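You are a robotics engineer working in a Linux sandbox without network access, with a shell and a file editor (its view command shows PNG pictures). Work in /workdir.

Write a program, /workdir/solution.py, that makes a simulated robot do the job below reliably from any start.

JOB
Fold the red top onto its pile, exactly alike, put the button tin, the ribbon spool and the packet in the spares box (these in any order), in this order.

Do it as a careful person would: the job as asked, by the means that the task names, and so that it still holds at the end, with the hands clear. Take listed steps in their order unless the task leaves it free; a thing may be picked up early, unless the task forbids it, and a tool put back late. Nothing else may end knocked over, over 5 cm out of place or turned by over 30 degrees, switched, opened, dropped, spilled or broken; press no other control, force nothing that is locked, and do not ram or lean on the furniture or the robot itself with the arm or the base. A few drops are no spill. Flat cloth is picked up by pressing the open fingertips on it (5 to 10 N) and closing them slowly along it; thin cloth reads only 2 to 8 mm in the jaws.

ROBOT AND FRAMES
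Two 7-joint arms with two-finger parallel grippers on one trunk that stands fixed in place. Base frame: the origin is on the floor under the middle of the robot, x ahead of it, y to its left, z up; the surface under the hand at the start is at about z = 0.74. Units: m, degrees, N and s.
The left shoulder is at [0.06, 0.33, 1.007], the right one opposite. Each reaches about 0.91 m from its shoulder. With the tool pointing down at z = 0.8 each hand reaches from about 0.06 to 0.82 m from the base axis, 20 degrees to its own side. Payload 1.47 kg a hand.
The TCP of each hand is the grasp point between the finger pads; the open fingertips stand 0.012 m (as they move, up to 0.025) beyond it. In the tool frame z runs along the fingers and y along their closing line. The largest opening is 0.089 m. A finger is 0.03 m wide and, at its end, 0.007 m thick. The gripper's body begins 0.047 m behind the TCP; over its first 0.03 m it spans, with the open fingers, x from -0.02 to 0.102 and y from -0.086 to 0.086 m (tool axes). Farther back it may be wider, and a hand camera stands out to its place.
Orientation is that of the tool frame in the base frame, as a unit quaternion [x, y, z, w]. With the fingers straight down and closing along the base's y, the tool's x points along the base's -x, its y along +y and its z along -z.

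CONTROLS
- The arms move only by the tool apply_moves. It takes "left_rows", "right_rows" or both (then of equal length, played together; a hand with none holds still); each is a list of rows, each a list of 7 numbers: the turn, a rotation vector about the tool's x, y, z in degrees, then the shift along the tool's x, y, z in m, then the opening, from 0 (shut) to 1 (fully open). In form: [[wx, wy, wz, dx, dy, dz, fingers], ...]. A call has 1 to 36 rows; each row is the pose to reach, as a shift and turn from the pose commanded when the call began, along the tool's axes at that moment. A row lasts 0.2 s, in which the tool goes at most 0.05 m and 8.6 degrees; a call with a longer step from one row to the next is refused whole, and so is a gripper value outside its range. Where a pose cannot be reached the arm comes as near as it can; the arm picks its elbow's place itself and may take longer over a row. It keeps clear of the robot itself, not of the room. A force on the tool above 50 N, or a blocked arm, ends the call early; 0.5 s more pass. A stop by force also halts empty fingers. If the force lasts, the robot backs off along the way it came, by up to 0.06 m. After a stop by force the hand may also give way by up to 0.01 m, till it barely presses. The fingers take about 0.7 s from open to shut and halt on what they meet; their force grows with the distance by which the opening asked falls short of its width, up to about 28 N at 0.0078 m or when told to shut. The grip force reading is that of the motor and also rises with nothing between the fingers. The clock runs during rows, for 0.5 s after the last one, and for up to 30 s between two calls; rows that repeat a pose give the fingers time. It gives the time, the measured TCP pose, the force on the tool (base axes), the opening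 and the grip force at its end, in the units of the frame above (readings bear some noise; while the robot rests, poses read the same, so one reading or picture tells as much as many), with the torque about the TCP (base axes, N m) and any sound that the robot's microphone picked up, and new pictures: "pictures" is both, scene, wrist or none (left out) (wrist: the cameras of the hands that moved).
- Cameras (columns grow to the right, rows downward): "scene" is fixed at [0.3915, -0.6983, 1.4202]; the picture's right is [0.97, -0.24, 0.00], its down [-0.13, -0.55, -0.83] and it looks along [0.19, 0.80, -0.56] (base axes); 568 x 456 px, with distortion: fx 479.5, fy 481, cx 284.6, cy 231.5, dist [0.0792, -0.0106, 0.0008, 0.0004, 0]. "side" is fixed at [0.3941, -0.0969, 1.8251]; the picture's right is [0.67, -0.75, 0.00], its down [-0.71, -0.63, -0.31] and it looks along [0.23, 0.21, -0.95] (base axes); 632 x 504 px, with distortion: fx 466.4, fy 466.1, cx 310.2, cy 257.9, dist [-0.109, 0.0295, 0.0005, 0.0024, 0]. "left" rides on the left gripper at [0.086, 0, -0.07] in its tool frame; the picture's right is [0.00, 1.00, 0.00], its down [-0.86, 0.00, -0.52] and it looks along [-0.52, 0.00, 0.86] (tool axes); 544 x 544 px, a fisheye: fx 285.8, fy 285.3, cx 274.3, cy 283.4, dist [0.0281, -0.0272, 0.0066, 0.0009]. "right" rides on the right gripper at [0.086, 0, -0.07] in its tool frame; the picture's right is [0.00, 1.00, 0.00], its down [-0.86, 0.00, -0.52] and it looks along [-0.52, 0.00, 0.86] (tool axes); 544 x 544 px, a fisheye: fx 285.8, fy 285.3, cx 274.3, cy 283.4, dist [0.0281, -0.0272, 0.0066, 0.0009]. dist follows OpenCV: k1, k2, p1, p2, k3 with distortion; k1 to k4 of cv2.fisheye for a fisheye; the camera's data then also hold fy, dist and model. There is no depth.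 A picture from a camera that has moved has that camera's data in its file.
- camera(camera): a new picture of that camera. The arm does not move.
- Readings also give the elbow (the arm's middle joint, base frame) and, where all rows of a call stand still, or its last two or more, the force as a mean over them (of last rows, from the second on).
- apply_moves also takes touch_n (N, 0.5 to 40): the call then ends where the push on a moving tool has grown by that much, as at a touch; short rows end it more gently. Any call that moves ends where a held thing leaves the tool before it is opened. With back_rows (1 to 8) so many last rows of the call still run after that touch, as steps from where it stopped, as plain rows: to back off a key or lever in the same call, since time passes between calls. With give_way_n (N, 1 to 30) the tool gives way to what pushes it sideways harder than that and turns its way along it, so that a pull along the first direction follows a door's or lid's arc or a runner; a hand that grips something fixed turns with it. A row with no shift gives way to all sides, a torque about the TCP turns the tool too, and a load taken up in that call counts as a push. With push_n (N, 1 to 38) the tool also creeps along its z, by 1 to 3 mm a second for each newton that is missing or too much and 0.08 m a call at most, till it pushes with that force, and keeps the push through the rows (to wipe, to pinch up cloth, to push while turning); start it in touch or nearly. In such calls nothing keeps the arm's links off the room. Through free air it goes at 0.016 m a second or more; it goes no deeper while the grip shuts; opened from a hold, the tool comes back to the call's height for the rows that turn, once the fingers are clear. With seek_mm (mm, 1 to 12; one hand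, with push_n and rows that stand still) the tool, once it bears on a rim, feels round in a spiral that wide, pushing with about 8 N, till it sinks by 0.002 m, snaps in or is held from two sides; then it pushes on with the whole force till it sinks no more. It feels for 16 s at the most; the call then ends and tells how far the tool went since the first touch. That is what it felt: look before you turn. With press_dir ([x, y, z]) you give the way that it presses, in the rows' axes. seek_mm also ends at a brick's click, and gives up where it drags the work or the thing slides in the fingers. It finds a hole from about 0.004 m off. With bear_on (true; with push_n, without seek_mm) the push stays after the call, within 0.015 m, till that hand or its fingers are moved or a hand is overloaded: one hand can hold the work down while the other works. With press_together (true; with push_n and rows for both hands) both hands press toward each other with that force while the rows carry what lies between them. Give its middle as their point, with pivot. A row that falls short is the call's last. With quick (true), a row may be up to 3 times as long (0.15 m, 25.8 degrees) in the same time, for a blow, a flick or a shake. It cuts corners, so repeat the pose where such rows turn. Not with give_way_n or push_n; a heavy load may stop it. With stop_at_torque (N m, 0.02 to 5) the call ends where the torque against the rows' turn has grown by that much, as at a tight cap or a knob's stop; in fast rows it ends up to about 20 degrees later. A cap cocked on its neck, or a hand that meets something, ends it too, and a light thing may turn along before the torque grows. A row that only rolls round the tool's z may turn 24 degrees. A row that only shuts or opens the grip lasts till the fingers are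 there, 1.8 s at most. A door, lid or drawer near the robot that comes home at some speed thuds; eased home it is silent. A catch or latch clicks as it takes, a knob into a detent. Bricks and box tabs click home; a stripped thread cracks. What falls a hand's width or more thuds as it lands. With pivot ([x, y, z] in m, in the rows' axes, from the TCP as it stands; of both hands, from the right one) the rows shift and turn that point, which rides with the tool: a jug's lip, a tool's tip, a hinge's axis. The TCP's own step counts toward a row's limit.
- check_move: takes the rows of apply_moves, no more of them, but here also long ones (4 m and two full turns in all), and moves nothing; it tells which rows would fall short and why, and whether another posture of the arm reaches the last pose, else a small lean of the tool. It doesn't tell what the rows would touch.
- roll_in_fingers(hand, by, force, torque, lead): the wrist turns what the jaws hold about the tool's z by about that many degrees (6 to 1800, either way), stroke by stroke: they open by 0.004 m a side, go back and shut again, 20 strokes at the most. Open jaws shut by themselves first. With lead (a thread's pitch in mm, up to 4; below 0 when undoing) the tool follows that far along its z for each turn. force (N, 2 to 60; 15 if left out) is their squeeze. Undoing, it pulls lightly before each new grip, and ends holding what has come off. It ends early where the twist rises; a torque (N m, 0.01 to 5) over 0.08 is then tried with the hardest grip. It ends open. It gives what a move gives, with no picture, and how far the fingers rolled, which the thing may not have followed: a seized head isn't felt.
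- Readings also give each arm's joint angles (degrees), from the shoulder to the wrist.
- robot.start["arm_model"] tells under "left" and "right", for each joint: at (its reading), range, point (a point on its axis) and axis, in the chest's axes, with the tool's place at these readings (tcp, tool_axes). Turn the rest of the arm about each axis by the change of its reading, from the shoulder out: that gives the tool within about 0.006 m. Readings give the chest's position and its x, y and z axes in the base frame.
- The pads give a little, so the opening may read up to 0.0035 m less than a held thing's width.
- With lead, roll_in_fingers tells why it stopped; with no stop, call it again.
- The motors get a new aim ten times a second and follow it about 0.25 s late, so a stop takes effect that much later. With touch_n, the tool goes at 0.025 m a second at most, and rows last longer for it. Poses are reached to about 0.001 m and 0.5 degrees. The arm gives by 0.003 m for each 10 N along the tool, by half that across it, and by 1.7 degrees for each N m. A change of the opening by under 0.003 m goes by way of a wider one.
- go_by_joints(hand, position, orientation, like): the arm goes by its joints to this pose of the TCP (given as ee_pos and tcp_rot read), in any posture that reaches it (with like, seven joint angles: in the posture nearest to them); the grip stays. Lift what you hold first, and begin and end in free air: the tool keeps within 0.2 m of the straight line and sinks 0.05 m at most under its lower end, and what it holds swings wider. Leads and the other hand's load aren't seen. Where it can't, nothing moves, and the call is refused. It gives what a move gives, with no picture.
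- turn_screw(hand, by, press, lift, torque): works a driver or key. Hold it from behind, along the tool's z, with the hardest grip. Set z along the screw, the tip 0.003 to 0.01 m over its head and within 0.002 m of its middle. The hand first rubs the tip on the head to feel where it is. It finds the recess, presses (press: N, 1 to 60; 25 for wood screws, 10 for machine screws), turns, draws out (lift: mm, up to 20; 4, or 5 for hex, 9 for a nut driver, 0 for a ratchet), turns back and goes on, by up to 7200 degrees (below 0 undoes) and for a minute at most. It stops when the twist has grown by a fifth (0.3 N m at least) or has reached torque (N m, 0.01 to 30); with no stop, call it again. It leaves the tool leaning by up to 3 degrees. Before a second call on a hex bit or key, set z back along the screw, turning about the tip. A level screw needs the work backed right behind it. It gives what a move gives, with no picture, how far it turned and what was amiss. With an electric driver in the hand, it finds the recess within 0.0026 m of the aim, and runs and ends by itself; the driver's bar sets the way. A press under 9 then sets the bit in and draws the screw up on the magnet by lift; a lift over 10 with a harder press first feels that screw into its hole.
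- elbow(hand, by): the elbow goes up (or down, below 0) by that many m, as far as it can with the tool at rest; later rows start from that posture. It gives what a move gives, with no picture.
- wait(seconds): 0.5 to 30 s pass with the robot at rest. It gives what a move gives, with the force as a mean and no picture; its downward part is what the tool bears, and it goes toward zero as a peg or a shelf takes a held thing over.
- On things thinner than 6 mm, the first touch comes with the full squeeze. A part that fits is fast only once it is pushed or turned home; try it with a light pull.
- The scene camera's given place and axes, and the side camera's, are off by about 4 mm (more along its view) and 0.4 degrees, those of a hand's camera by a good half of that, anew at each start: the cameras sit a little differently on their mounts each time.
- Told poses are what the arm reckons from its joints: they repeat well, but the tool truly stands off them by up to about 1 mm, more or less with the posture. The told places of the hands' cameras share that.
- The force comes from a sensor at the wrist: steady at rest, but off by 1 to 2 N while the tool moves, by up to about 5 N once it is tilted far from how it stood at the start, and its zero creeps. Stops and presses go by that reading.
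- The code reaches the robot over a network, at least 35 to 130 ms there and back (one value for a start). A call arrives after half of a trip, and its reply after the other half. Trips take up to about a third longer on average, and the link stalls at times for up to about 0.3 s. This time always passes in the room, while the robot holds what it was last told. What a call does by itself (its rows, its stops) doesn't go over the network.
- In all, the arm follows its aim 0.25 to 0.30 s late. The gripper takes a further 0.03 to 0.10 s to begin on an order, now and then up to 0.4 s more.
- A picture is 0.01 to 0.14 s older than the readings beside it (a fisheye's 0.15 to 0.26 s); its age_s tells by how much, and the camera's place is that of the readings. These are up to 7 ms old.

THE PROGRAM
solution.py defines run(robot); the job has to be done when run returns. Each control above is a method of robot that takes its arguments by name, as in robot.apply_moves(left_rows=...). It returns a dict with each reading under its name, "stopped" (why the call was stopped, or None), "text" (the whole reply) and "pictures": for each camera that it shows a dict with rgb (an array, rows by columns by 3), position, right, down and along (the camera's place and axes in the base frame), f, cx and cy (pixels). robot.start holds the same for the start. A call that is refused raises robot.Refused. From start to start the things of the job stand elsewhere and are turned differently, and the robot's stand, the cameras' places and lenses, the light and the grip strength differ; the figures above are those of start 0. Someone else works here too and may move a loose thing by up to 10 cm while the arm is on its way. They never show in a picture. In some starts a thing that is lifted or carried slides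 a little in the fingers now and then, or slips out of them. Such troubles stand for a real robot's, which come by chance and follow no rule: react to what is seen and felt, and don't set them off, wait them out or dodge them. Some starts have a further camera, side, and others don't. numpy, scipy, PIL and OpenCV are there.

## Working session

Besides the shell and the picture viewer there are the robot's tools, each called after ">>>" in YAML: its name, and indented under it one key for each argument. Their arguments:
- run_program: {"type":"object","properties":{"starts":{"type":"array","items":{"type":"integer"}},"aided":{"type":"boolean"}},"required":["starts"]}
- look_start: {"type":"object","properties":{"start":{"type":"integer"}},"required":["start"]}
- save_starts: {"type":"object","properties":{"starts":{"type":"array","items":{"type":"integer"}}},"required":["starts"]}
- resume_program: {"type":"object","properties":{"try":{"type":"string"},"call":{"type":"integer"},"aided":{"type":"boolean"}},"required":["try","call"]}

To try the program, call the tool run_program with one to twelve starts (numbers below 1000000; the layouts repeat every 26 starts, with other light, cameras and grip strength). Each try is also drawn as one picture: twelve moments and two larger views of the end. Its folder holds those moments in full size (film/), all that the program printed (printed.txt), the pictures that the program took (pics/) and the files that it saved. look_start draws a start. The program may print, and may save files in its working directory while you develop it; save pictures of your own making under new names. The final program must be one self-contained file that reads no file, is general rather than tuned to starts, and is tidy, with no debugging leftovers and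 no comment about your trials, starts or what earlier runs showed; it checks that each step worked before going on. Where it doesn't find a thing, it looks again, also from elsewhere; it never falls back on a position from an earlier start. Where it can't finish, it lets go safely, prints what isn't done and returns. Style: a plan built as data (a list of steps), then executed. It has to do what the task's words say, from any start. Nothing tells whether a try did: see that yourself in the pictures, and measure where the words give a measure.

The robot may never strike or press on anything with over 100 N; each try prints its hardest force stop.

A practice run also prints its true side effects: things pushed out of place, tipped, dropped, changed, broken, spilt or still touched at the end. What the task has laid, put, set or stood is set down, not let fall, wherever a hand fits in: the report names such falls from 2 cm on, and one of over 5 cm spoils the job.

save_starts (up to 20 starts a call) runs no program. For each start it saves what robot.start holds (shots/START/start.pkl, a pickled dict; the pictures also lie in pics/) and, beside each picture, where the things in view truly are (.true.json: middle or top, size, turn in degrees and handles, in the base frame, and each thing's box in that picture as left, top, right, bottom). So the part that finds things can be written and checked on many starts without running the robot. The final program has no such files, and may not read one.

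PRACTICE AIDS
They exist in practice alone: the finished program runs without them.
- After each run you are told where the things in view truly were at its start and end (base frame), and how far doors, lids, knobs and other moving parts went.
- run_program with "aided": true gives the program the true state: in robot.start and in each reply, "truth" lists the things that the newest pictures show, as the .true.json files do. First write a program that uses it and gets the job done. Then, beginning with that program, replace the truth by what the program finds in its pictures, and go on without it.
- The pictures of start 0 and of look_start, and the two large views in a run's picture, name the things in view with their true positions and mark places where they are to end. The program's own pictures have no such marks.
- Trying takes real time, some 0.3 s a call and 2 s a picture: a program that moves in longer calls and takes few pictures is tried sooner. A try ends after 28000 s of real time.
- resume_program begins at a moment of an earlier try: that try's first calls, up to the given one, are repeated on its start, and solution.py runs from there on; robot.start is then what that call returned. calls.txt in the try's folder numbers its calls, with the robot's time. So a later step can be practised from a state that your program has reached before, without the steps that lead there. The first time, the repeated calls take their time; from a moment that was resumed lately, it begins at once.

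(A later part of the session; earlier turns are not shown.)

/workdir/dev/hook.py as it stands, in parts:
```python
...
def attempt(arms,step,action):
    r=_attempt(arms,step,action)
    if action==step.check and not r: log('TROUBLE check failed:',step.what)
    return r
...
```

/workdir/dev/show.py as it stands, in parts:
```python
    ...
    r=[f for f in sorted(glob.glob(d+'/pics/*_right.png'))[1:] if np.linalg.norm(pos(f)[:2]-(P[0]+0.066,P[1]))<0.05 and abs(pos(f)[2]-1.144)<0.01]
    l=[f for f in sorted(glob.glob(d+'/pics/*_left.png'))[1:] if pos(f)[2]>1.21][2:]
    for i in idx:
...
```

>>> run_program:
  starts: [28,29,30,31,32,33,36,37,38,40,43,45]
  aided: true

```text
start 28: the program ran to its end; ended at 350 s after 193 calls; force stops 0; side effects: none; picture: runs/024_start28/film.png
truly, at the start (base frame, m): red top middle [0.399, 0.162, 0.772], its own corners (two of the hem, then the upper outer ends) [[0.384, 0.084, 0.741], [0.393, 0.156, 0.741], [0.506, 0.186, 0.741], [0.311, 0.128, 0.741]], the middle of its top edge [0.441, 0.238, 0.745], 20% lying open; button tin middle [0.512, -0.096, 0.756], turned 56.0 degrees; spares box top [0.61, -0.34, 0.753], turned -90.0 degrees; ribbon spool middle [0.675, -0.186, 0.761], turned -38.0 degrees; packet middle [0.596, -0.166, 0.759], turned -106.0 degrees; folded red top middle [0.353, -0.352, 0.801], turned -92.0 degrees; folded red top middle [0.359, -0.347, 0.78], turned -90.0 degrees; folded red top middle [0.353, -0.356, 0.759], turned -93.0 degrees; order board middle [0.353, -0.351, 0.744], turned -92.0 degrees
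truly, at the end (base frame, m): red top middle [0.341, -0.352, 0.824], its own corners (two of the hem, then the upper outer ends) [[0.449, -0.293, 0.814], [0.436, -0.378, 0.817], [0.365, -0.312, 0.824], [0.367, -0.4, 0.822]], the middle of its top edge [0.453, -0.351, 0.813], 26% lying open; button tin middle [0.576, -0.315, 0.763], turned 13.0 degrees; spares box top [0.61, -0.34, 0.753], turned -90.0 degrees; ribbon spool middle [0.646, -0.315, 0.765], turned -51.0 degrees; packet middle [0.609, -0.366, 0.763], turned 180.0 degrees; spares box middle [0.61, -0.34, 0.766], turned -90.0 degrees; folded red top middle [0.353, -0.352, 0.801], turned -92.0 degrees; folded red top middle [0.359, -0.347, 0.78], turned -90.0 degrees; spares board middle [0.61, -0.26, 0.744], turned -90.0 degrees; folded red top middle [0.353, -0.356, 0.759], turned -93.0 degrees; order board middle [0.353, -0.351, 0.744], turned -92.0 degrees
All done.

start 29: the program ran to its end; ended at 331 s after 175 calls; force stops 0; side effects: none; picture: runs/024_start29/film.png
truly, at the start (base frame, m): red top middle [0.403, 0.052, 0.772], its own corners (two of the hem, then the upper outer ends) [[0.409, -0.027, 0.741], [0.399, 0.045, 0.741], [0.5, 0.103, 0.741], [0.327, -0.005, 0.741]], the middle of its top edge [0.423, 0.136, 0.745], 21% lying open; button tin middle [0.667, -0.219, 0.759], turned -37.0 degrees; spares box top [0.61, -0.34, 0.753], turned -90.0 degrees; ribbon spool middle [0.515, -0.117, 0.758], turned 86.0 degrees; packet middle [0.58, -0.212, 0.759], turned -164.0 degrees; folded red top middle [0.368, -0.356, 0.801], turned -90.0 degrees; folded red top middle [0.375, -0.351, 0.78], turned -89.0 degrees; folded red top middle [0.368, -0.359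, 0.759], turned -92.0 degrees; order board middle [0.368, -0.356, 0.744], turned -90.0 degrees
truly, at the end (base frame, m): red top middle [0.353, -0.352, 0.824], its own corners (two of the hem, then the upper outer ends) [[0.428, -0.259, 0.794], [0.406, -0.436, 0.82], [0.368, -0.327, 0.825], [0.389, -0.388, 0.822]], the middle of its top edge [0.48, -0.357, 0.813], 30% lying open; button tin middle [0.581, -0.313, 0.763], turned -84.0 degrees; spares box top [0.61, -0.339, 0.753], turned -90.0 degrees; ribbon spool middle [0.653, -0.315, 0.765], turned 64.0 degrees; packet middle [0.612, -0.363, 0.763], turned -180.0 degrees; folded red top middle [0.368, -0.357, 0.801], turned -90.0 degrees; spares box middle [0.61, -0.339, 0.766], turned -90.0 degrees; folded red top middle [0.375, -0.351, 0.78], turned -89.0 degrees; spares board middle [0.61, -0.26, 0.744], turned -90.0 degrees; folded red top middle [0.368, -0.359, 0.759], turned -92.0 degrees; order board middle [0.368, -0.356, 0.744], turned -90.0 degrees
All done.

start 30: the program ran to its end; ended at 348 s after 175 calls; force stops 0; side effects: none; picture: runs/024_start30/film.png
truly, at the start (base frame, m): red top middle [0.48, -0.005, 0.772], its own corners (two of the hem, then the upper outer ends) [[0.484, -0.084, 0.741], [0.476, -0.012, 0.741], [0.578, 0.044, 0.741], [0.403, -0.06, 0.741]], the middle of its top edge [0.502, 0.079, 0.745], 21% lying open; button tin middle [0.6, -0.132, 0.75], turned -13.0 degrees; spares box top [0.655, -0.413, 0.753], turned 175.0 degrees; ribbon spool middle [0.701, -0.123, 0.752], turned -156.0 degrees; packet middle [0.667, -0.253, 0.759], turned 128.0 degrees; folded red top middle [0.365, -0.411, 0.801], turned -88.0 degrees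; folded red top middle [0.373, -0.404, 0.78], turned -87.0 degrees; folded red top middle [0.367, -0.412, 0.759], turned -90.0 degrees; order board middle [0.365, -0.41, 0.744], turned -88.0 degrees; spares board middle [0.61, -0.36, 0.744], turned -90.0 degrees; spares box middle [0.655, -0.413, 0.766], turned 175.0 degrees
truly, at the end (base frame, m): red top middle [0.348, -0.393, 0.823], its own corners (two of the hem, then the upper outer ends) [[0.445, -0.324, 0.818], [0.451, -0.441, 0.815], [0.353, -0.368, 0.825], [0.355, -0.418, 0.827]], the middle of its top edge [0.462, -0.397, 0.813], 27% lying open; button tin middle [0.624, -0.383, 0.763], turned -30.0 degrees; spares box top [0.655, -0.413, 0.753], turned 175.0 degrees; ribbon spool middle [0.688, -0.391, 0.765], turned -179.0 degrees; packet middle [0.655, -0.437, 0.763], turned 175.0 degrees; spares box middle [0.655, -0.413, 0.766], turned 175.0 degrees; spares board middle [0.61, -0.36, 0.744], turned -90.0 degrees; folded red top middle [0.365, -0.411, 0.801], turned -88.0 degrees; folded red top middle [0.373, -0.404, 0.78], turned -87.0 degrees; folded red top middle [0.367, -0.412, 0.759], turned -90.0 degrees; order board middle [0.365, -0.41, 0.744], turned -88.0 degrees
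All done.

start 31: the program ran to its end; ended at 323 s after 164 calls; force stops 0; side effects: none; picture: runs/024_start31/film.png
truly, at the start (base frame, m): red top middle [0.401, 0.075, 0.772], its own corners (two of the hem, then the upper outer ends) [[0.414, -0.003, 0.741], [0.398, 0.068, 0.741], [0.495, 0.134, 0.741], [0.33, 0.013, 0.741]], the middle of its top edge [0.416, 0.161, 0.745], 21% lying open; button tin middle [0.549, -0.124, 0.758], turned -154.0 degrees; spares box top [0.628, -0.364, 0.753], turned -84.0 degrees; ribbon spool middle [0.599, -0.239, 0.761], turned -65.0 degrees; packet middle [0.743, -0.17, 0.75], turned 86.0 degrees; folded red top middle [0.351, -0.345, 0.801], turned -91.0 degrees; folded red top middle [0.357, -0.34, 0.78], turned -90.0 degrees; folded red top middle [0.351, -0.348, 0.759], turned -93.0 degrees; order board middle [0.351, -0.344, 0.744], turned -91.0 degrees; spares board middle [0.621, -0.285, 0.744], turned -84.0 degrees; spares box middle [0.628, -0.364, 0.766], turned -84.0 degrees
truly, at the end (base frame, m): red top middle [0.357, -0.356, 0.824], its own corners (two of the hem, then the upper outer ends) [[0.458, -0.288, 0.819], [0.451, -0.435, 0.819], [0.373, -0.328, 0.828], [0.395, -0.387, 0.82]], the middle of its top edge [0.466, -0.368, 0.808], 27% lying open; button tin middle [0.596, -0.345, 0.763], turned -168.0 degrees; spares box top [0.628, -0.364, 0.753], turned -85.0 degrees; ribbon spool middle [0.663, -0.338, 0.765], turned -118.0 degrees; packet middle [0.631, -0.391, 0.763], turned 6.0 degrees; spares box middle [0.628, -0.364, 0.766], turned -85.0 degrees; folded red top middle [0.351, -0.345, 0.801], turned -91.0 degrees; spares board middle [0.621, -0.285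, 0.744], turned -84.0 degrees; folded red top middle [0.357, -0.34, 0.78], turned -90.0 degrees; folded red top middle [0.351, -0.348, 0.759], turned -93.0 degrees; order board middle [0.351, -0.344, 0.744], turned -91.0 degrees
All done.

start 32: the program ran to its end; ended at 344 s after 190 calls; force stops 0; side effects: none; picture: runs/024_start32/film.png
truly, at the start (base frame, m): red top middle [0.425, 0.044, 0.772], its own corners (two of the hem, then the upper outer ends) [[0.419, -0.035, 0.741], [0.421, 0.038, 0.741], [0.529, 0.08, 0.741], [0.342, 0.0, 0.741]], the middle of its top edge [0.458, 0.124, 0.745], 21% lying open; button tin middle [0.618, -0.281, 0.759], turned 31.0 degrees; spares box top [0.661, -0.4, 0.753], turned 88.0 degrees; ribbon spool middle [0.723, -0.142, 0.752], turned 128.0 degrees; packet middle [0.76, -0.267, 0.75], turned 53.0 degrees; folded red top middle [0.356, -0.426, 0.801], turned -89.0 degrees; folded red top middle [0.364, -0.419, 0.78], turned -88.0 degrees; folded red top middle [0.356, -0.428, 0.759], turned -90.0 degrees; order board middle [0.355, -0.425, 0.744], turned -89.0 degrees
truly, at the end (base frame, m): red top middle [0.343, -0.428, 0.825], its own corners (two of the hem, then the upper outer ends) [[0.426, -0.37, 0.823], [0.414, -0.492, 0.814], [0.348, -0.407, 0.825], [0.38, -0.46, 0.828]], the middle of its top edge [0.463, -0.432, 0.813], 27% lying open; button tin middle [0.626, -0.372, 0.763], turned -36.0 degrees; spares box top [0.661, -0.4, 0.753], turned 88.0 degrees; ribbon spool middle [0.691, -0.377, 0.765], turned 111.0 degrees; packet middle [0.657, -0.425, 0.763], turned -3.0 degrees; spares box middle [0.661, -0.4, 0.766], turned 88.0 degrees; spares board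 middle [0.61, -0.36, 0.744], turned -90.0 degrees; folded red top middle [0.356, -0.426, 0.801], turned -89.0 degrees; folded red top middle [0.364, -0.419, 0.78], turned -88.0 degrees; folded red top middle [0.356, -0.428, 0.759], turned -90.0 degrees; order board middle [0.356, -0.425, 0.744], turned -89.0 degrees
All done.

start 33: the program ran to its end; ended at 342 s after 170 calls; force stops 0; side effects: none; picture: runs/024_start33/film.png
truly, at the start (base frame, m): red top middle [0.421, 0.094, 0.772], its own corners (two of the hem, then the upper outer ends) [[0.414, 0.015, 0.741], [0.417, 0.088, 0.741], [0.526, 0.128, 0.741], [0.337, 0.052, 0.741]], the middle of its top edge [0.456, 0.174, 0.745], 20% lying open; button tin middle [0.76, -0.208, 0.75], turned 102.0 degrees; spares box top [0.618, -0.347, 0.753], turned -89.0 degrees; ribbon spool middle [0.594, -0.159, 0.761], turned 117.0 degrees; packet middle [0.764, 0.033, 0.75], turned -21.0 degrees; folded red top middle [0.356, -0.349, 0.801], turned -95.0 degrees; folded red top middle [0.362, -0.347, 0.78], turned -94.0 degrees
truly, at the end (base frame, m): red top middle [0.347, -0.345, 0.825], its own corners (two of the hem, then the upper outer ends) [[0.432, -0.309, 0.824], [0.442, -0.399, 0.822], [0.387, -0.311, 0.841], [0.387, -0.383, 0.821]], the middle of its top edge [0.459, -0.364, 0.813], 28% lying open; button tin middle [0.585, -0.323, 0.763], turned 93.0 degrees; spares box top [0.618, -0.347, 0.753], turned -89.0 degrees; ribbon spool middle [0.655, -0.323, 0.765], turned 100.0 degrees; packet middle [0.616, -0.373, 0.763], turned 0.0 degrees; spares box middle [0.618, -0.347, 0.766], turned -89.0 degrees; folded red top middle [0.356, -0.349, 0.801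], turned -95.0 degrees; spares board middle [0.617, -0.267, 0.744], turned -89.0 degrees; folded red top middle [0.362, -0.347, 0.78], turned -94.0 degrees; folded red top middle [0.356, -0.355, 0.759], turned -96.0 degrees; order board middle [0.356, -0.348, 0.744], turned -95.0 degrees
All done.

start 36: the program ran to its end; ended at 404 s after 231 calls; force stops 0; side effects: none; picture: runs/024_start36/film.png
truly, at the start (base frame, m): red top middle [0.393, 0.054, 0.772], its own corners (two of the hem, then the upper outer ends) [[0.41, -0.023, 0.741], [0.391, 0.047, 0.741], [0.483, 0.119, 0.741], [0.326, -0.012, 0.741]], the middle of its top edge [0.402, 0.141, 0.745], 21% lying open; button tin middle [0.755, -0.261, 0.75], turned 8.0 degrees; spares box top [0.604, -0.26, 0.753], turned 179.0 degrees; ribbon spool middle [0.753, -0.165, 0.752], turned -160.0 degrees; packet middle [0.58, -0.105, 0.759], turned -120.0 degrees; folded red top middle [0.357, -0.333, 0.801], turned -95.0 degrees; folded red top middle [0.363, -0.331, 0.78], turned -94.0 degrees; folded red top middle [0.356, -0.339, 0.759], turned -97.0 degrees; order board middle [0.357, -0.332, 0.744], turned -95.0 degrees
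truly, at the end (base frame, m): red top middle [0.346, -0.333, 0.824], its own corners (two of the hem, then the upper outer ends) [[0.468, -0.286, 0.815], [0.423, -0.392, 0.819], [0.349, -0.304, 0.82], [0.364, -0.382, 0.823]], the middle of its top edge [0.457, -0.339, 0.816], 27% lying open; button tin middle [0.572, -0.238, 0.763], turned 4.0 degrees; spares box top [0.604, -0.261, 0.753], turned 179.0 degrees; ribbon spool middle [0.637, -0.239, 0.765], turned -170.0 degrees; packet middle [0.601, -0.289, 0.763], turned 180.0 degrees; spares box middle [0.604, -0.261, 0.766], turned 179.0 degrees; folded red top middle [0.357, -0.333, 0.801], turned -95.0 degrees; spares board middle [0.613, -0.255, 0.744], turned -89.0 degrees; folded red top middle [0.363, -0.331, 0.78], turned -94.0 degrees; folded red top middle [0.356, -0.339, 0.759], turned -97.0 degrees; order board middle [0.357, -0.332, 0.744], turned -95.0 degrees
put the ribbon spool in the spares box: the fingers didn't get the ribbon spool
All done.

start 37: the program ran to its end; ended at 363 s after 193 calls; force stops 0; side effects: none; picture: runs/024_start37/film.png
truly, at the start (base frame, m): red top middle [0.49, 0.163, 0.772], its own corners (two of the hem, then the upper outer ends) [[0.486, 0.084, 0.741], [0.486, 0.157, 0.741], [0.594, 0.201, 0.741], [0.407, 0.117, 0.741]], the middle of its top edge [0.522, 0.244, 0.745], 20% lying open; button tin middle [0.698, -0.075, 0.757], turned -163.0 degrees; spares box top [0.74, -0.318, 0.753], turned -84.0 degrees; ribbon spool middle [0.752, -0.17, 0.761], turned 153.0 degrees; packet middle [0.625, -0.097, 0.757], turned 168.0 degrees
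truly, at the end (base frame, m): red top middle [0.448, -0.306, 0.825], its own corners (two of the hem, then the upper outer ends) [[0.55, -0.269, 0.814], [0.507, -0.372, 0.813], [0.45, -0.293, 0.837], [0.481, -0.361, 0.832]], the middle of its top edge [0.566, -0.328, 0.813], 27% lying open; button tin middle [0.707, -0.3, 0.763], turned -177.0 degrees; spares box top [0.741, -0.318, 0.753], turned -85.0 degrees; ribbon spool middle [0.776, -0.293, 0.765], turned 146.0 degrees; packet middle [0.74, -0.346, 0.763], turned -174.0 degrees; spares box middle [0.741, -0.318, 0.766], turned -85.0 degrees; folded red top middle [0.469, -0.312, 0.801], turned -99.0 degrees; spares board middle [0.734, -0.238, 0.744], turned -85.0 degrees; folded red top middle [0.476, -0.299, 0.78], turned -89.0 degrees; folded red top middle [0.468, -0.306, 0.759], turned -90.0 degrees; order board middle [0.468, -0.304, 0.744], turned -89.0 degrees
All done.

start 38: the program ran to its end; ended at 357 s after 174 calls; force stops 0; side effects: none; picture: runs/024_start38/film.png
truly, at the start (base frame, m): red top middle [0.397, -0.05, 0.772], its own corners (two of the hem, then the upper outer ends) [[0.397, -0.13, 0.741], [0.393, -0.057, 0.741], [0.498, -0.007, 0.741], [0.317, -0.101, 0.741]], the middle of its top edge [0.424, 0.032, 0.745], 20% lying open; button tin middle [0.62, -0.125, 0.75], turned 67.0 degrees; spares box top [0.615, -0.456, 0.753], turned -98.0 degrees; ribbon spool middle [0.713, -0.136, 0.752], turned 157.0 degrees; packet middle [0.663, -0.331, 0.759], turned -99.0 degrees; folded red top middle [0.354, -0.428, 0.801], turned -91.0 degrees; folded red top middle [0.361, -0.423, 0.78], turned -90.0 degrees; folded red top middle [0.354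, -0.431, 0.759], turned -92.0 degrees; order board middle [0.354, -0.427, 0.744], turned -91.0 degrees
truly, at the end (base frame, m): red top middle [0.329, -0.428, 0.825], its own corners (two of the hem, then the upper outer ends) [[0.421, -0.402, 0.816], [0.419, -0.459, 0.818], [0.335, -0.415, 0.822], [0.35, -0.44, 0.822]], the middle of its top edge [0.443, -0.429, 0.813], 25% lying open; button tin middle [0.587, -0.426, 0.763], turned 40.0 degrees; spares box top [0.615, -0.456, 0.753], turned -98.0 degrees; ribbon spool middle [0.651, -0.437, 0.765], turned 132.0 degrees; packet middle [0.614, -0.482, 0.763], turned 171.0 degrees; spares box middle [0.615, -0.456, 0.766], turned -98.0 degrees; folded red top middle [0.354, -0.428, 0.801], turned -91.0 degrees; spares board middle [0.626, -0.376, 0.744], turned -98.0 degrees; folded red top middle [0.361, -0.423, 0.78], turned -90.0 degrees; folded red top middle [0.354, -0.431, 0.759], turned -92.0 degrees; order board middle [0.354, -0.427, 0.744], turned -91.0 degrees
All done.

start 40: the program ran to its end; ended at 368 s after 194 calls; force stops 0; side effects: none; picture: runs/024_start40/film.png
truly, at the start (base frame, m): red top middle [0.418, 0.098, 0.772], its own corners (two of the hem, then the upper outer ends) [[0.413, 0.019, 0.741], [0.414, 0.092, 0.741], [0.522, 0.135, 0.741], [0.335, 0.053, 0.741]], the middle of its top edge [0.45, 0.179, 0.745], 21% lying open; button tin middle [0.569, -0.209, 0.759], turned 163.0 degrees; spares box top [0.631, -0.403, 0.753], turned -89.0 degrees; ribbon spool middle [0.597, -0.077, 0.752], turned 104.0 degrees; packet middle [0.759, -0.215, 0.75], turned 28.0 degrees; folded red top middle [0.36, -0.397, 0.801], turned -85.0 degrees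; folded red top middle [0.367, -0.387, 0.78], turned -84.0 degrees; folded red top middle [0.362, -0.395, 0.759], turned -86.0 degrees; order board middle [0.36, -0.396, 0.744], turned -85.0 degrees; spares board middle [0.629, -0.323, 0.744], turned -89.0 degrees; spares box middle [0.631, -0.403, 0.766], turned -89.0 degrees
truly, at the end (base frame, m): red top middle [0.343, -0.387, 0.824], its own corners (two of the hem, then the upper outer ends) [[0.388, -0.305, 0.816], [0.436, -0.396, 0.814], [0.404, -0.344, 0.819], [0.341, -0.366, 0.825]], the middle of its top edge [0.456, -0.37, 0.813], 30% lying open; button tin middle [0.6, -0.376, 0.763], turned 119.0 degrees; spares box top [0.631, -0.403, 0.753], turned -89.0 degrees; ribbon spool middle [0.664, -0.377, 0.765], turned 82.0 degrees; packet middle [0.628, -0.427, 0.763], turned 0.0 degrees; spares box middle [0.631, -0.403, 0.766], turned -89.0 degrees; folded red top middle [0.36, -0.397, 0.801], turned -85.0 degrees; spares board middle [0.629, -0.323, 0.744], turned -89.0 degrees; folded red top middle [0.367, -0.387, 0.78], turned -84.0 degrees; folded red top middle [0.362, -0.395, 0.759], turned -86.0 degrees; order board middle [0.359, -0.396, 0.744], turned -85.0 degrees
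put the button tin in the spares box: the fingers didn't get the button tin
All done.

start 43: the program ran to its end; ended at 376 s after 197 calls; force stops 0; side effects: none; picture: runs/024_start43/film.png
truly, at the start (base frame, m): red top middle [0.414, -0.004, 0.772], its own corners (two of the hem, then the upper outer ends) [[0.426, -0.082, 0.741], [0.411, -0.011, 0.741], [0.508, 0.054, 0.741], [0.343, -0.065, 0.741]], the middle of its top edge [0.43, 0.081, 0.745], 21% lying open; button tin middle [0.739, -0.281, 0.75], turned -126.0 degrees; spares box top [0.61, -0.39, 0.753], turned -90.0 degrees; ribbon spool middle [0.691, -0.072, 0.752], turned 60.0 degrees; packet middle [0.663, -0.268, 0.759], turned 173.0 degrees; folded red top middle [0.356, -0.35, 0.801], turned -96.0 degrees; folded red top middle [0.362, -0.349, 0.78], turned -95.0 degrees; folded red top middle [0.355, -0.357, 0.759], turned -98.0 degrees; order board middle [0.356, -0.349, 0.744], turned -97.0 degrees; spares board middle [0.61, -0.31, 0.744], turned -90.0 degrees; spares box middle [0.61, -0.39, 0.766], turned -90.0 degrees
truly, at the end (base frame, m): red top middle [0.335, -0.347, 0.823], its own corners (two of the hem, then the upper outer ends) [[0.439, -0.253, 0.796], [0.407, -0.386, 0.814], [0.312, -0.322, 0.827], [0.347, -0.352, 0.827]], the middle of its top edge [0.465, -0.37, 0.813], 30% lying open; button tin middle [0.578, -0.365, 0.763], turned -131.0 degrees; spares box top [0.61, -0.39, 0.753], turned -90.0 degrees; ribbon spool middle [0.645, -0.367, 0.765], turned 48.0 degrees; packet middle [0.612, -0.416, 0.763], turned 0.0 degrees; spares box middle [0.61, -0.39, 0.766], turned -90.0 degrees; folded red top middle [0.356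, -0.35, 0.801], turned -96.0 degrees; spares board middle [0.61, -0.31, 0.744], turned -90.0 degrees; folded red top middle [0.362, -0.349, 0.78], turned -95.0 degrees; folded red top middle [0.355, -0.357, 0.759], turned -98.0 degrees; order board middle [0.356, -0.349, 0.744], turned -97.0 degrees
All done.

start 45: the program ran to its end; ended at 211 s after 117 calls; force stops 0; side effects: none; picture: runs/024_start45/film.png
truly, at the start (base frame, m): red top middle [0.398, 0.151, 0.772], its own corners (two of the hem, then the upper outer ends) [[0.375, 0.075, 0.741], [0.392, 0.146, 0.741], [0.508, 0.164, 0.741], [0.307, 0.126, 0.741]], the middle of its top edge [0.448, 0.222, 0.745], 20% lying open; button tin middle [0.665, -0.097, 0.759], turned -19.0 degrees; spares box top [0.612, -0.332, 0.753], turned -91.0 degrees; ribbon spool middle [0.763, -0.2, 0.752], turned -177.0 degrees; packet middle [0.648, -0.211, 0.759], turned -152.0 degrees; folded red top middle [0.366, -0.332, 0.801], turned -87.0 degrees; folded red top middle [0.373, -0.324, 0.78], turned -86.0 degrees; folded red top middle [0.368, -0.333, 0.759], turned -89.0 degrees
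truly, at the end (base frame, m): red top middle [0.456, 0.205, 0.748], its own corners (two of the hem, then the upper outer ends) [[0.656, 0.312, 0.757], [0.658, 0.108, 0.762], [0.375, 0.246, 0.758], [0.341, 0.176, 0.764]], the middle of its top edge [0.266, 0.238, 0.742], 54% lying open; button tin middle [0.665, -0.097, 0.759], turned -19.0 degrees; spares box top [0.612, -0.332, 0.753], turned -91.0 degrees; ribbon spool middle [0.763, -0.2, 0.752], turned -177.0 degrees; packet middle [0.648, -0.211, 0.759], turned -152.0 degrees; folded red top middle [0.366, -0.332, 0.801], turned -87.0 degrees; folded red top middle [0.373, -0.324, 0.78], turned -86.0 degrees; folded red top middle [0.368, -0.333, 0.759], turned -89.0 degrees; order board middle [0.365, -0.331, 0.744], turned -88.0 degrees; spares box middle [0.612, -0.332, 0.766], turned -91.0 degrees; spares board middle [0.613, -0.252, 0.744], turned -91.0 degrees
fold in the left seam: the fingers caught too little cloth
fold in the left seam: the fingers caught too little cloth
fold in the left seam: the fingers caught too little cloth
Not done: fold in the left seam; fold the top in half; lay it on its pile; square it with the pile; put the ribbon spool in the spares box; put the button tin in the spares box; put the packet in the spares box
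```

```bash
cd /workdir/dev; python dig.py 024 | sed -E 's/\| a[^|!]*\| a[^|!]*//; s/TROUBLE check failed/CF/g' | cut -c1-520; sed -i "s/if pos(f)\[2\]>1.21\]\[2:\]/if pos(f)[2]>1.21][2:]; l=[f for i,f in enumerate(l) if i==0 or int(f[-12:-9])>int(l[i-1][-12:-9])+1]/" show.py;  W=225 python show.py 024 0,1,2,3,4,-2,-1,E 28,29,30,31,32,33;  W=225 O=b python show.py 024 0,1,2,3,4,-2,-1,E 36,37,38,40,43,45
```

```text
28 | a-14 c-6 R87,86,87,86,80 L90,85,89,104,147 | a-15 c-4 R88,87,88,87,81 L90,86,90,103,112 | pk 0.189 0.21 -0.186 0.177 w8.8 w8.4 hang -9,-181 ez40 [0.004, 0.003] 0.004 0.92 ez40 [0.002, 0.002] 0.004 0.924 pz31 pz31 pz31 ez31 [0.0, 0.002] 0.006 0.915 !! PRINT All done.
29 | a-13 c0 R89,87,87,93,95 L89,86,88,115,142 | a-16 c0 R92,89,89,98,101 L89,88,87,83,74 | pk 0.196 0.209 -0.158 0.185 w7.7 w9.6 hang 5,-198 ez43 [0.002, 0.016] 0.016 0.92 ez41 [0.002, 0.003] 0.016 0.894 !! PRINT All done.
30 | a-3 c-6 R88,92,97,97,93 L87,91,98,108,118 | a-5 c-6 R87,92,97,92,88 L88,92,97,98,98 | pk 0.186 0.213 2.079 0.207 w7.8 w9.2 hang -10,-173 ez34 [-0.004, 0.019] 0.028 0.918 ez38 [-0.002, 0.005] 0.028 0.891 !! PRINT All done.
31 | a-12 c0 R92,91,88,85,72 L93,88,91,100,108 | a-16 c-4 R92,90,89,90,85 L92,89,90,89,76 | pk 0.195 0.214 3.532 0.18 w6.4 w7.2 hang -12,-198 ez35 [0.036, -0.018] 0.032 0.902 ez49 [0.016, -0.002] 0.026 0.913 !! PRINT All done.
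32 | a-3 c-2 R87,86,82,73,56 L89,86,83,91,93 | a-3 c-2 R88,85,82,72,56 L88,85,84,89,93 pz32 pz32 pz31 | a-2 c-4 R88,86,83,74,57 L88,87,84,97,104 | pk 0.198 0.209 1.279 0.18 w8.4 w9.5 hang -16,-200 ez39 [0.007, -0.0] 0.008 0.92 ez39 [0.006, 0.001] 0.008 0.928 pz38 pz38 pz37 ez37 [0.004, -0.002] 0.01 0.914 !! PRINT All done.
33 | a-13 c-2 R91,87,85,74,60 L90,85,88,121,139 | a-15 c-4 R91,88,88,92,89 L89,88,87,82,64 | pk 0.187 0.197 1.664 0.185 w8.8 w8.4 hang -10,-190 ez37 [0.002, 0.0] 0.009 0.915 ez37 [0.002, -0.0] 0.009 0.914 !! PRINT All done.
36 | a-11 c4 R84,91,93,91,80 L85,90,96,112,119 | a-12 c2 R84,91,93,91,81 L85,90,95,88,63 pz38 pz38 pz34 | a-12 c2 R86,93,95,93,86 L88,93,96,90,74 | pk 0.189 0.212 1.124 0.203 w7.7 w8.9 hang 1,-188 ez37 [0.011, 0.01] 0.011 0.905 ez36 [0.003, 0.004] 0.011 0.907 pz36 pz36 pz35 ez35 [0.001, 0.004] 0.011 0.907 !! PRINT put the ribbon spool in the spares box: the fingers didn't get the ribbon spool !! CF: put the ribbon spool in the spares box ez35 [0.001, 0.004] 0.011 0.907 !! PRINT All done.
37 | a-17 c8 R90,87,84,70,71 L90,87,84,87,124 | a-22 c6 R90,87,85,75,78 L90,88,84,74,71 | pk 0.196 0.203 1.043 0.177 w9.2 w9.2 hang -5,-177 ez40 [-0.015, 0.008] 0.012 0.931 ez36 [-0.014, 0.003] 0.013 0.928 pz36 pz35 pz35 ez35 [-0.014, 0.003] 0.016 0.926 !! PRINT All done.
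38 | a-4 c-4 R87,86,85,80,71 L87,86,85,123,123 | a-5 c-4 R88,85,86,84,78 L87,87,85,84,77 | pk 0.19 0.206 -0.321 0.181 w8.7 w8.4 hang -2,-184 ez39 [-0.024, 0.01] 0.022 0.912 ez34 [-0.016, 0.002] 0.014 0.921 !! PRINT All done.
40 | a-6 c8 R92,87,90,80,78 L93,90,93,105,114 | a-7 c4 R93,86,89,80,75 L91,92,85,79,65 | pk 0.187 0.204 -2.546 0.188 w8.0 w8.0 hang 2,-192 ez54 [0.024, -0.01] 0.023 0.864 ez50 [-0.008, -0.0] 0.029 0.868 !! PRINT put the button tin in the spares box: the fingers didn't get the button tin !! CF: put the button tin in the spares box !! PRINT All done.
43 !!    TEXT right hand out of reach, approached as far as the arm can: row 9 (row 9: the arm is stretched; short by 0.017 m and 0.0 degrees) right joints  | a-7 c-6 R77,91,96,101,93 L80,89,100,127,135 | a-12 c-8 R78,92,96,99,87 L82,90,99,102,87 | pk 0.191 0.211 2.834 0.204 w7.6 w8.7 hang -7,-190 ez40 [0.013, -0.005] 0.017 0.852 ez38 [0.0, -0.004] 0.018 0.848 pz38 pz37 pz33 ez33 [-0.001, -0.003] 0.016 0.85 !! PRINT All done.
45 | a-12 c-4 R89,87,89,93,93 L90,86,88,104,133 !! PRINT fold in the left seam: the fingers caught too little cloth | a-12 c-4 R90,87,89,94,93 L89,86,89,104,134 !! CF: fold in the left seam | a-12 c-4 R90,87,89,93,93 L89,86,88,104,134 !! PRINT fold in the left seam: the fingers caught too little cloth | a-12 c-2 R90,87,89,94,94 L90,87,89,114,139 !! CF: fold in the left seam | a-12 c-4 R89,87,89,93,93 L90,87,89,115,137 | a-12 c-4 R90,87,89,94,93 L89,87,89,111,135 !! CF: fold in the left seam | a-12 c-4 R90,87,89,93,
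```

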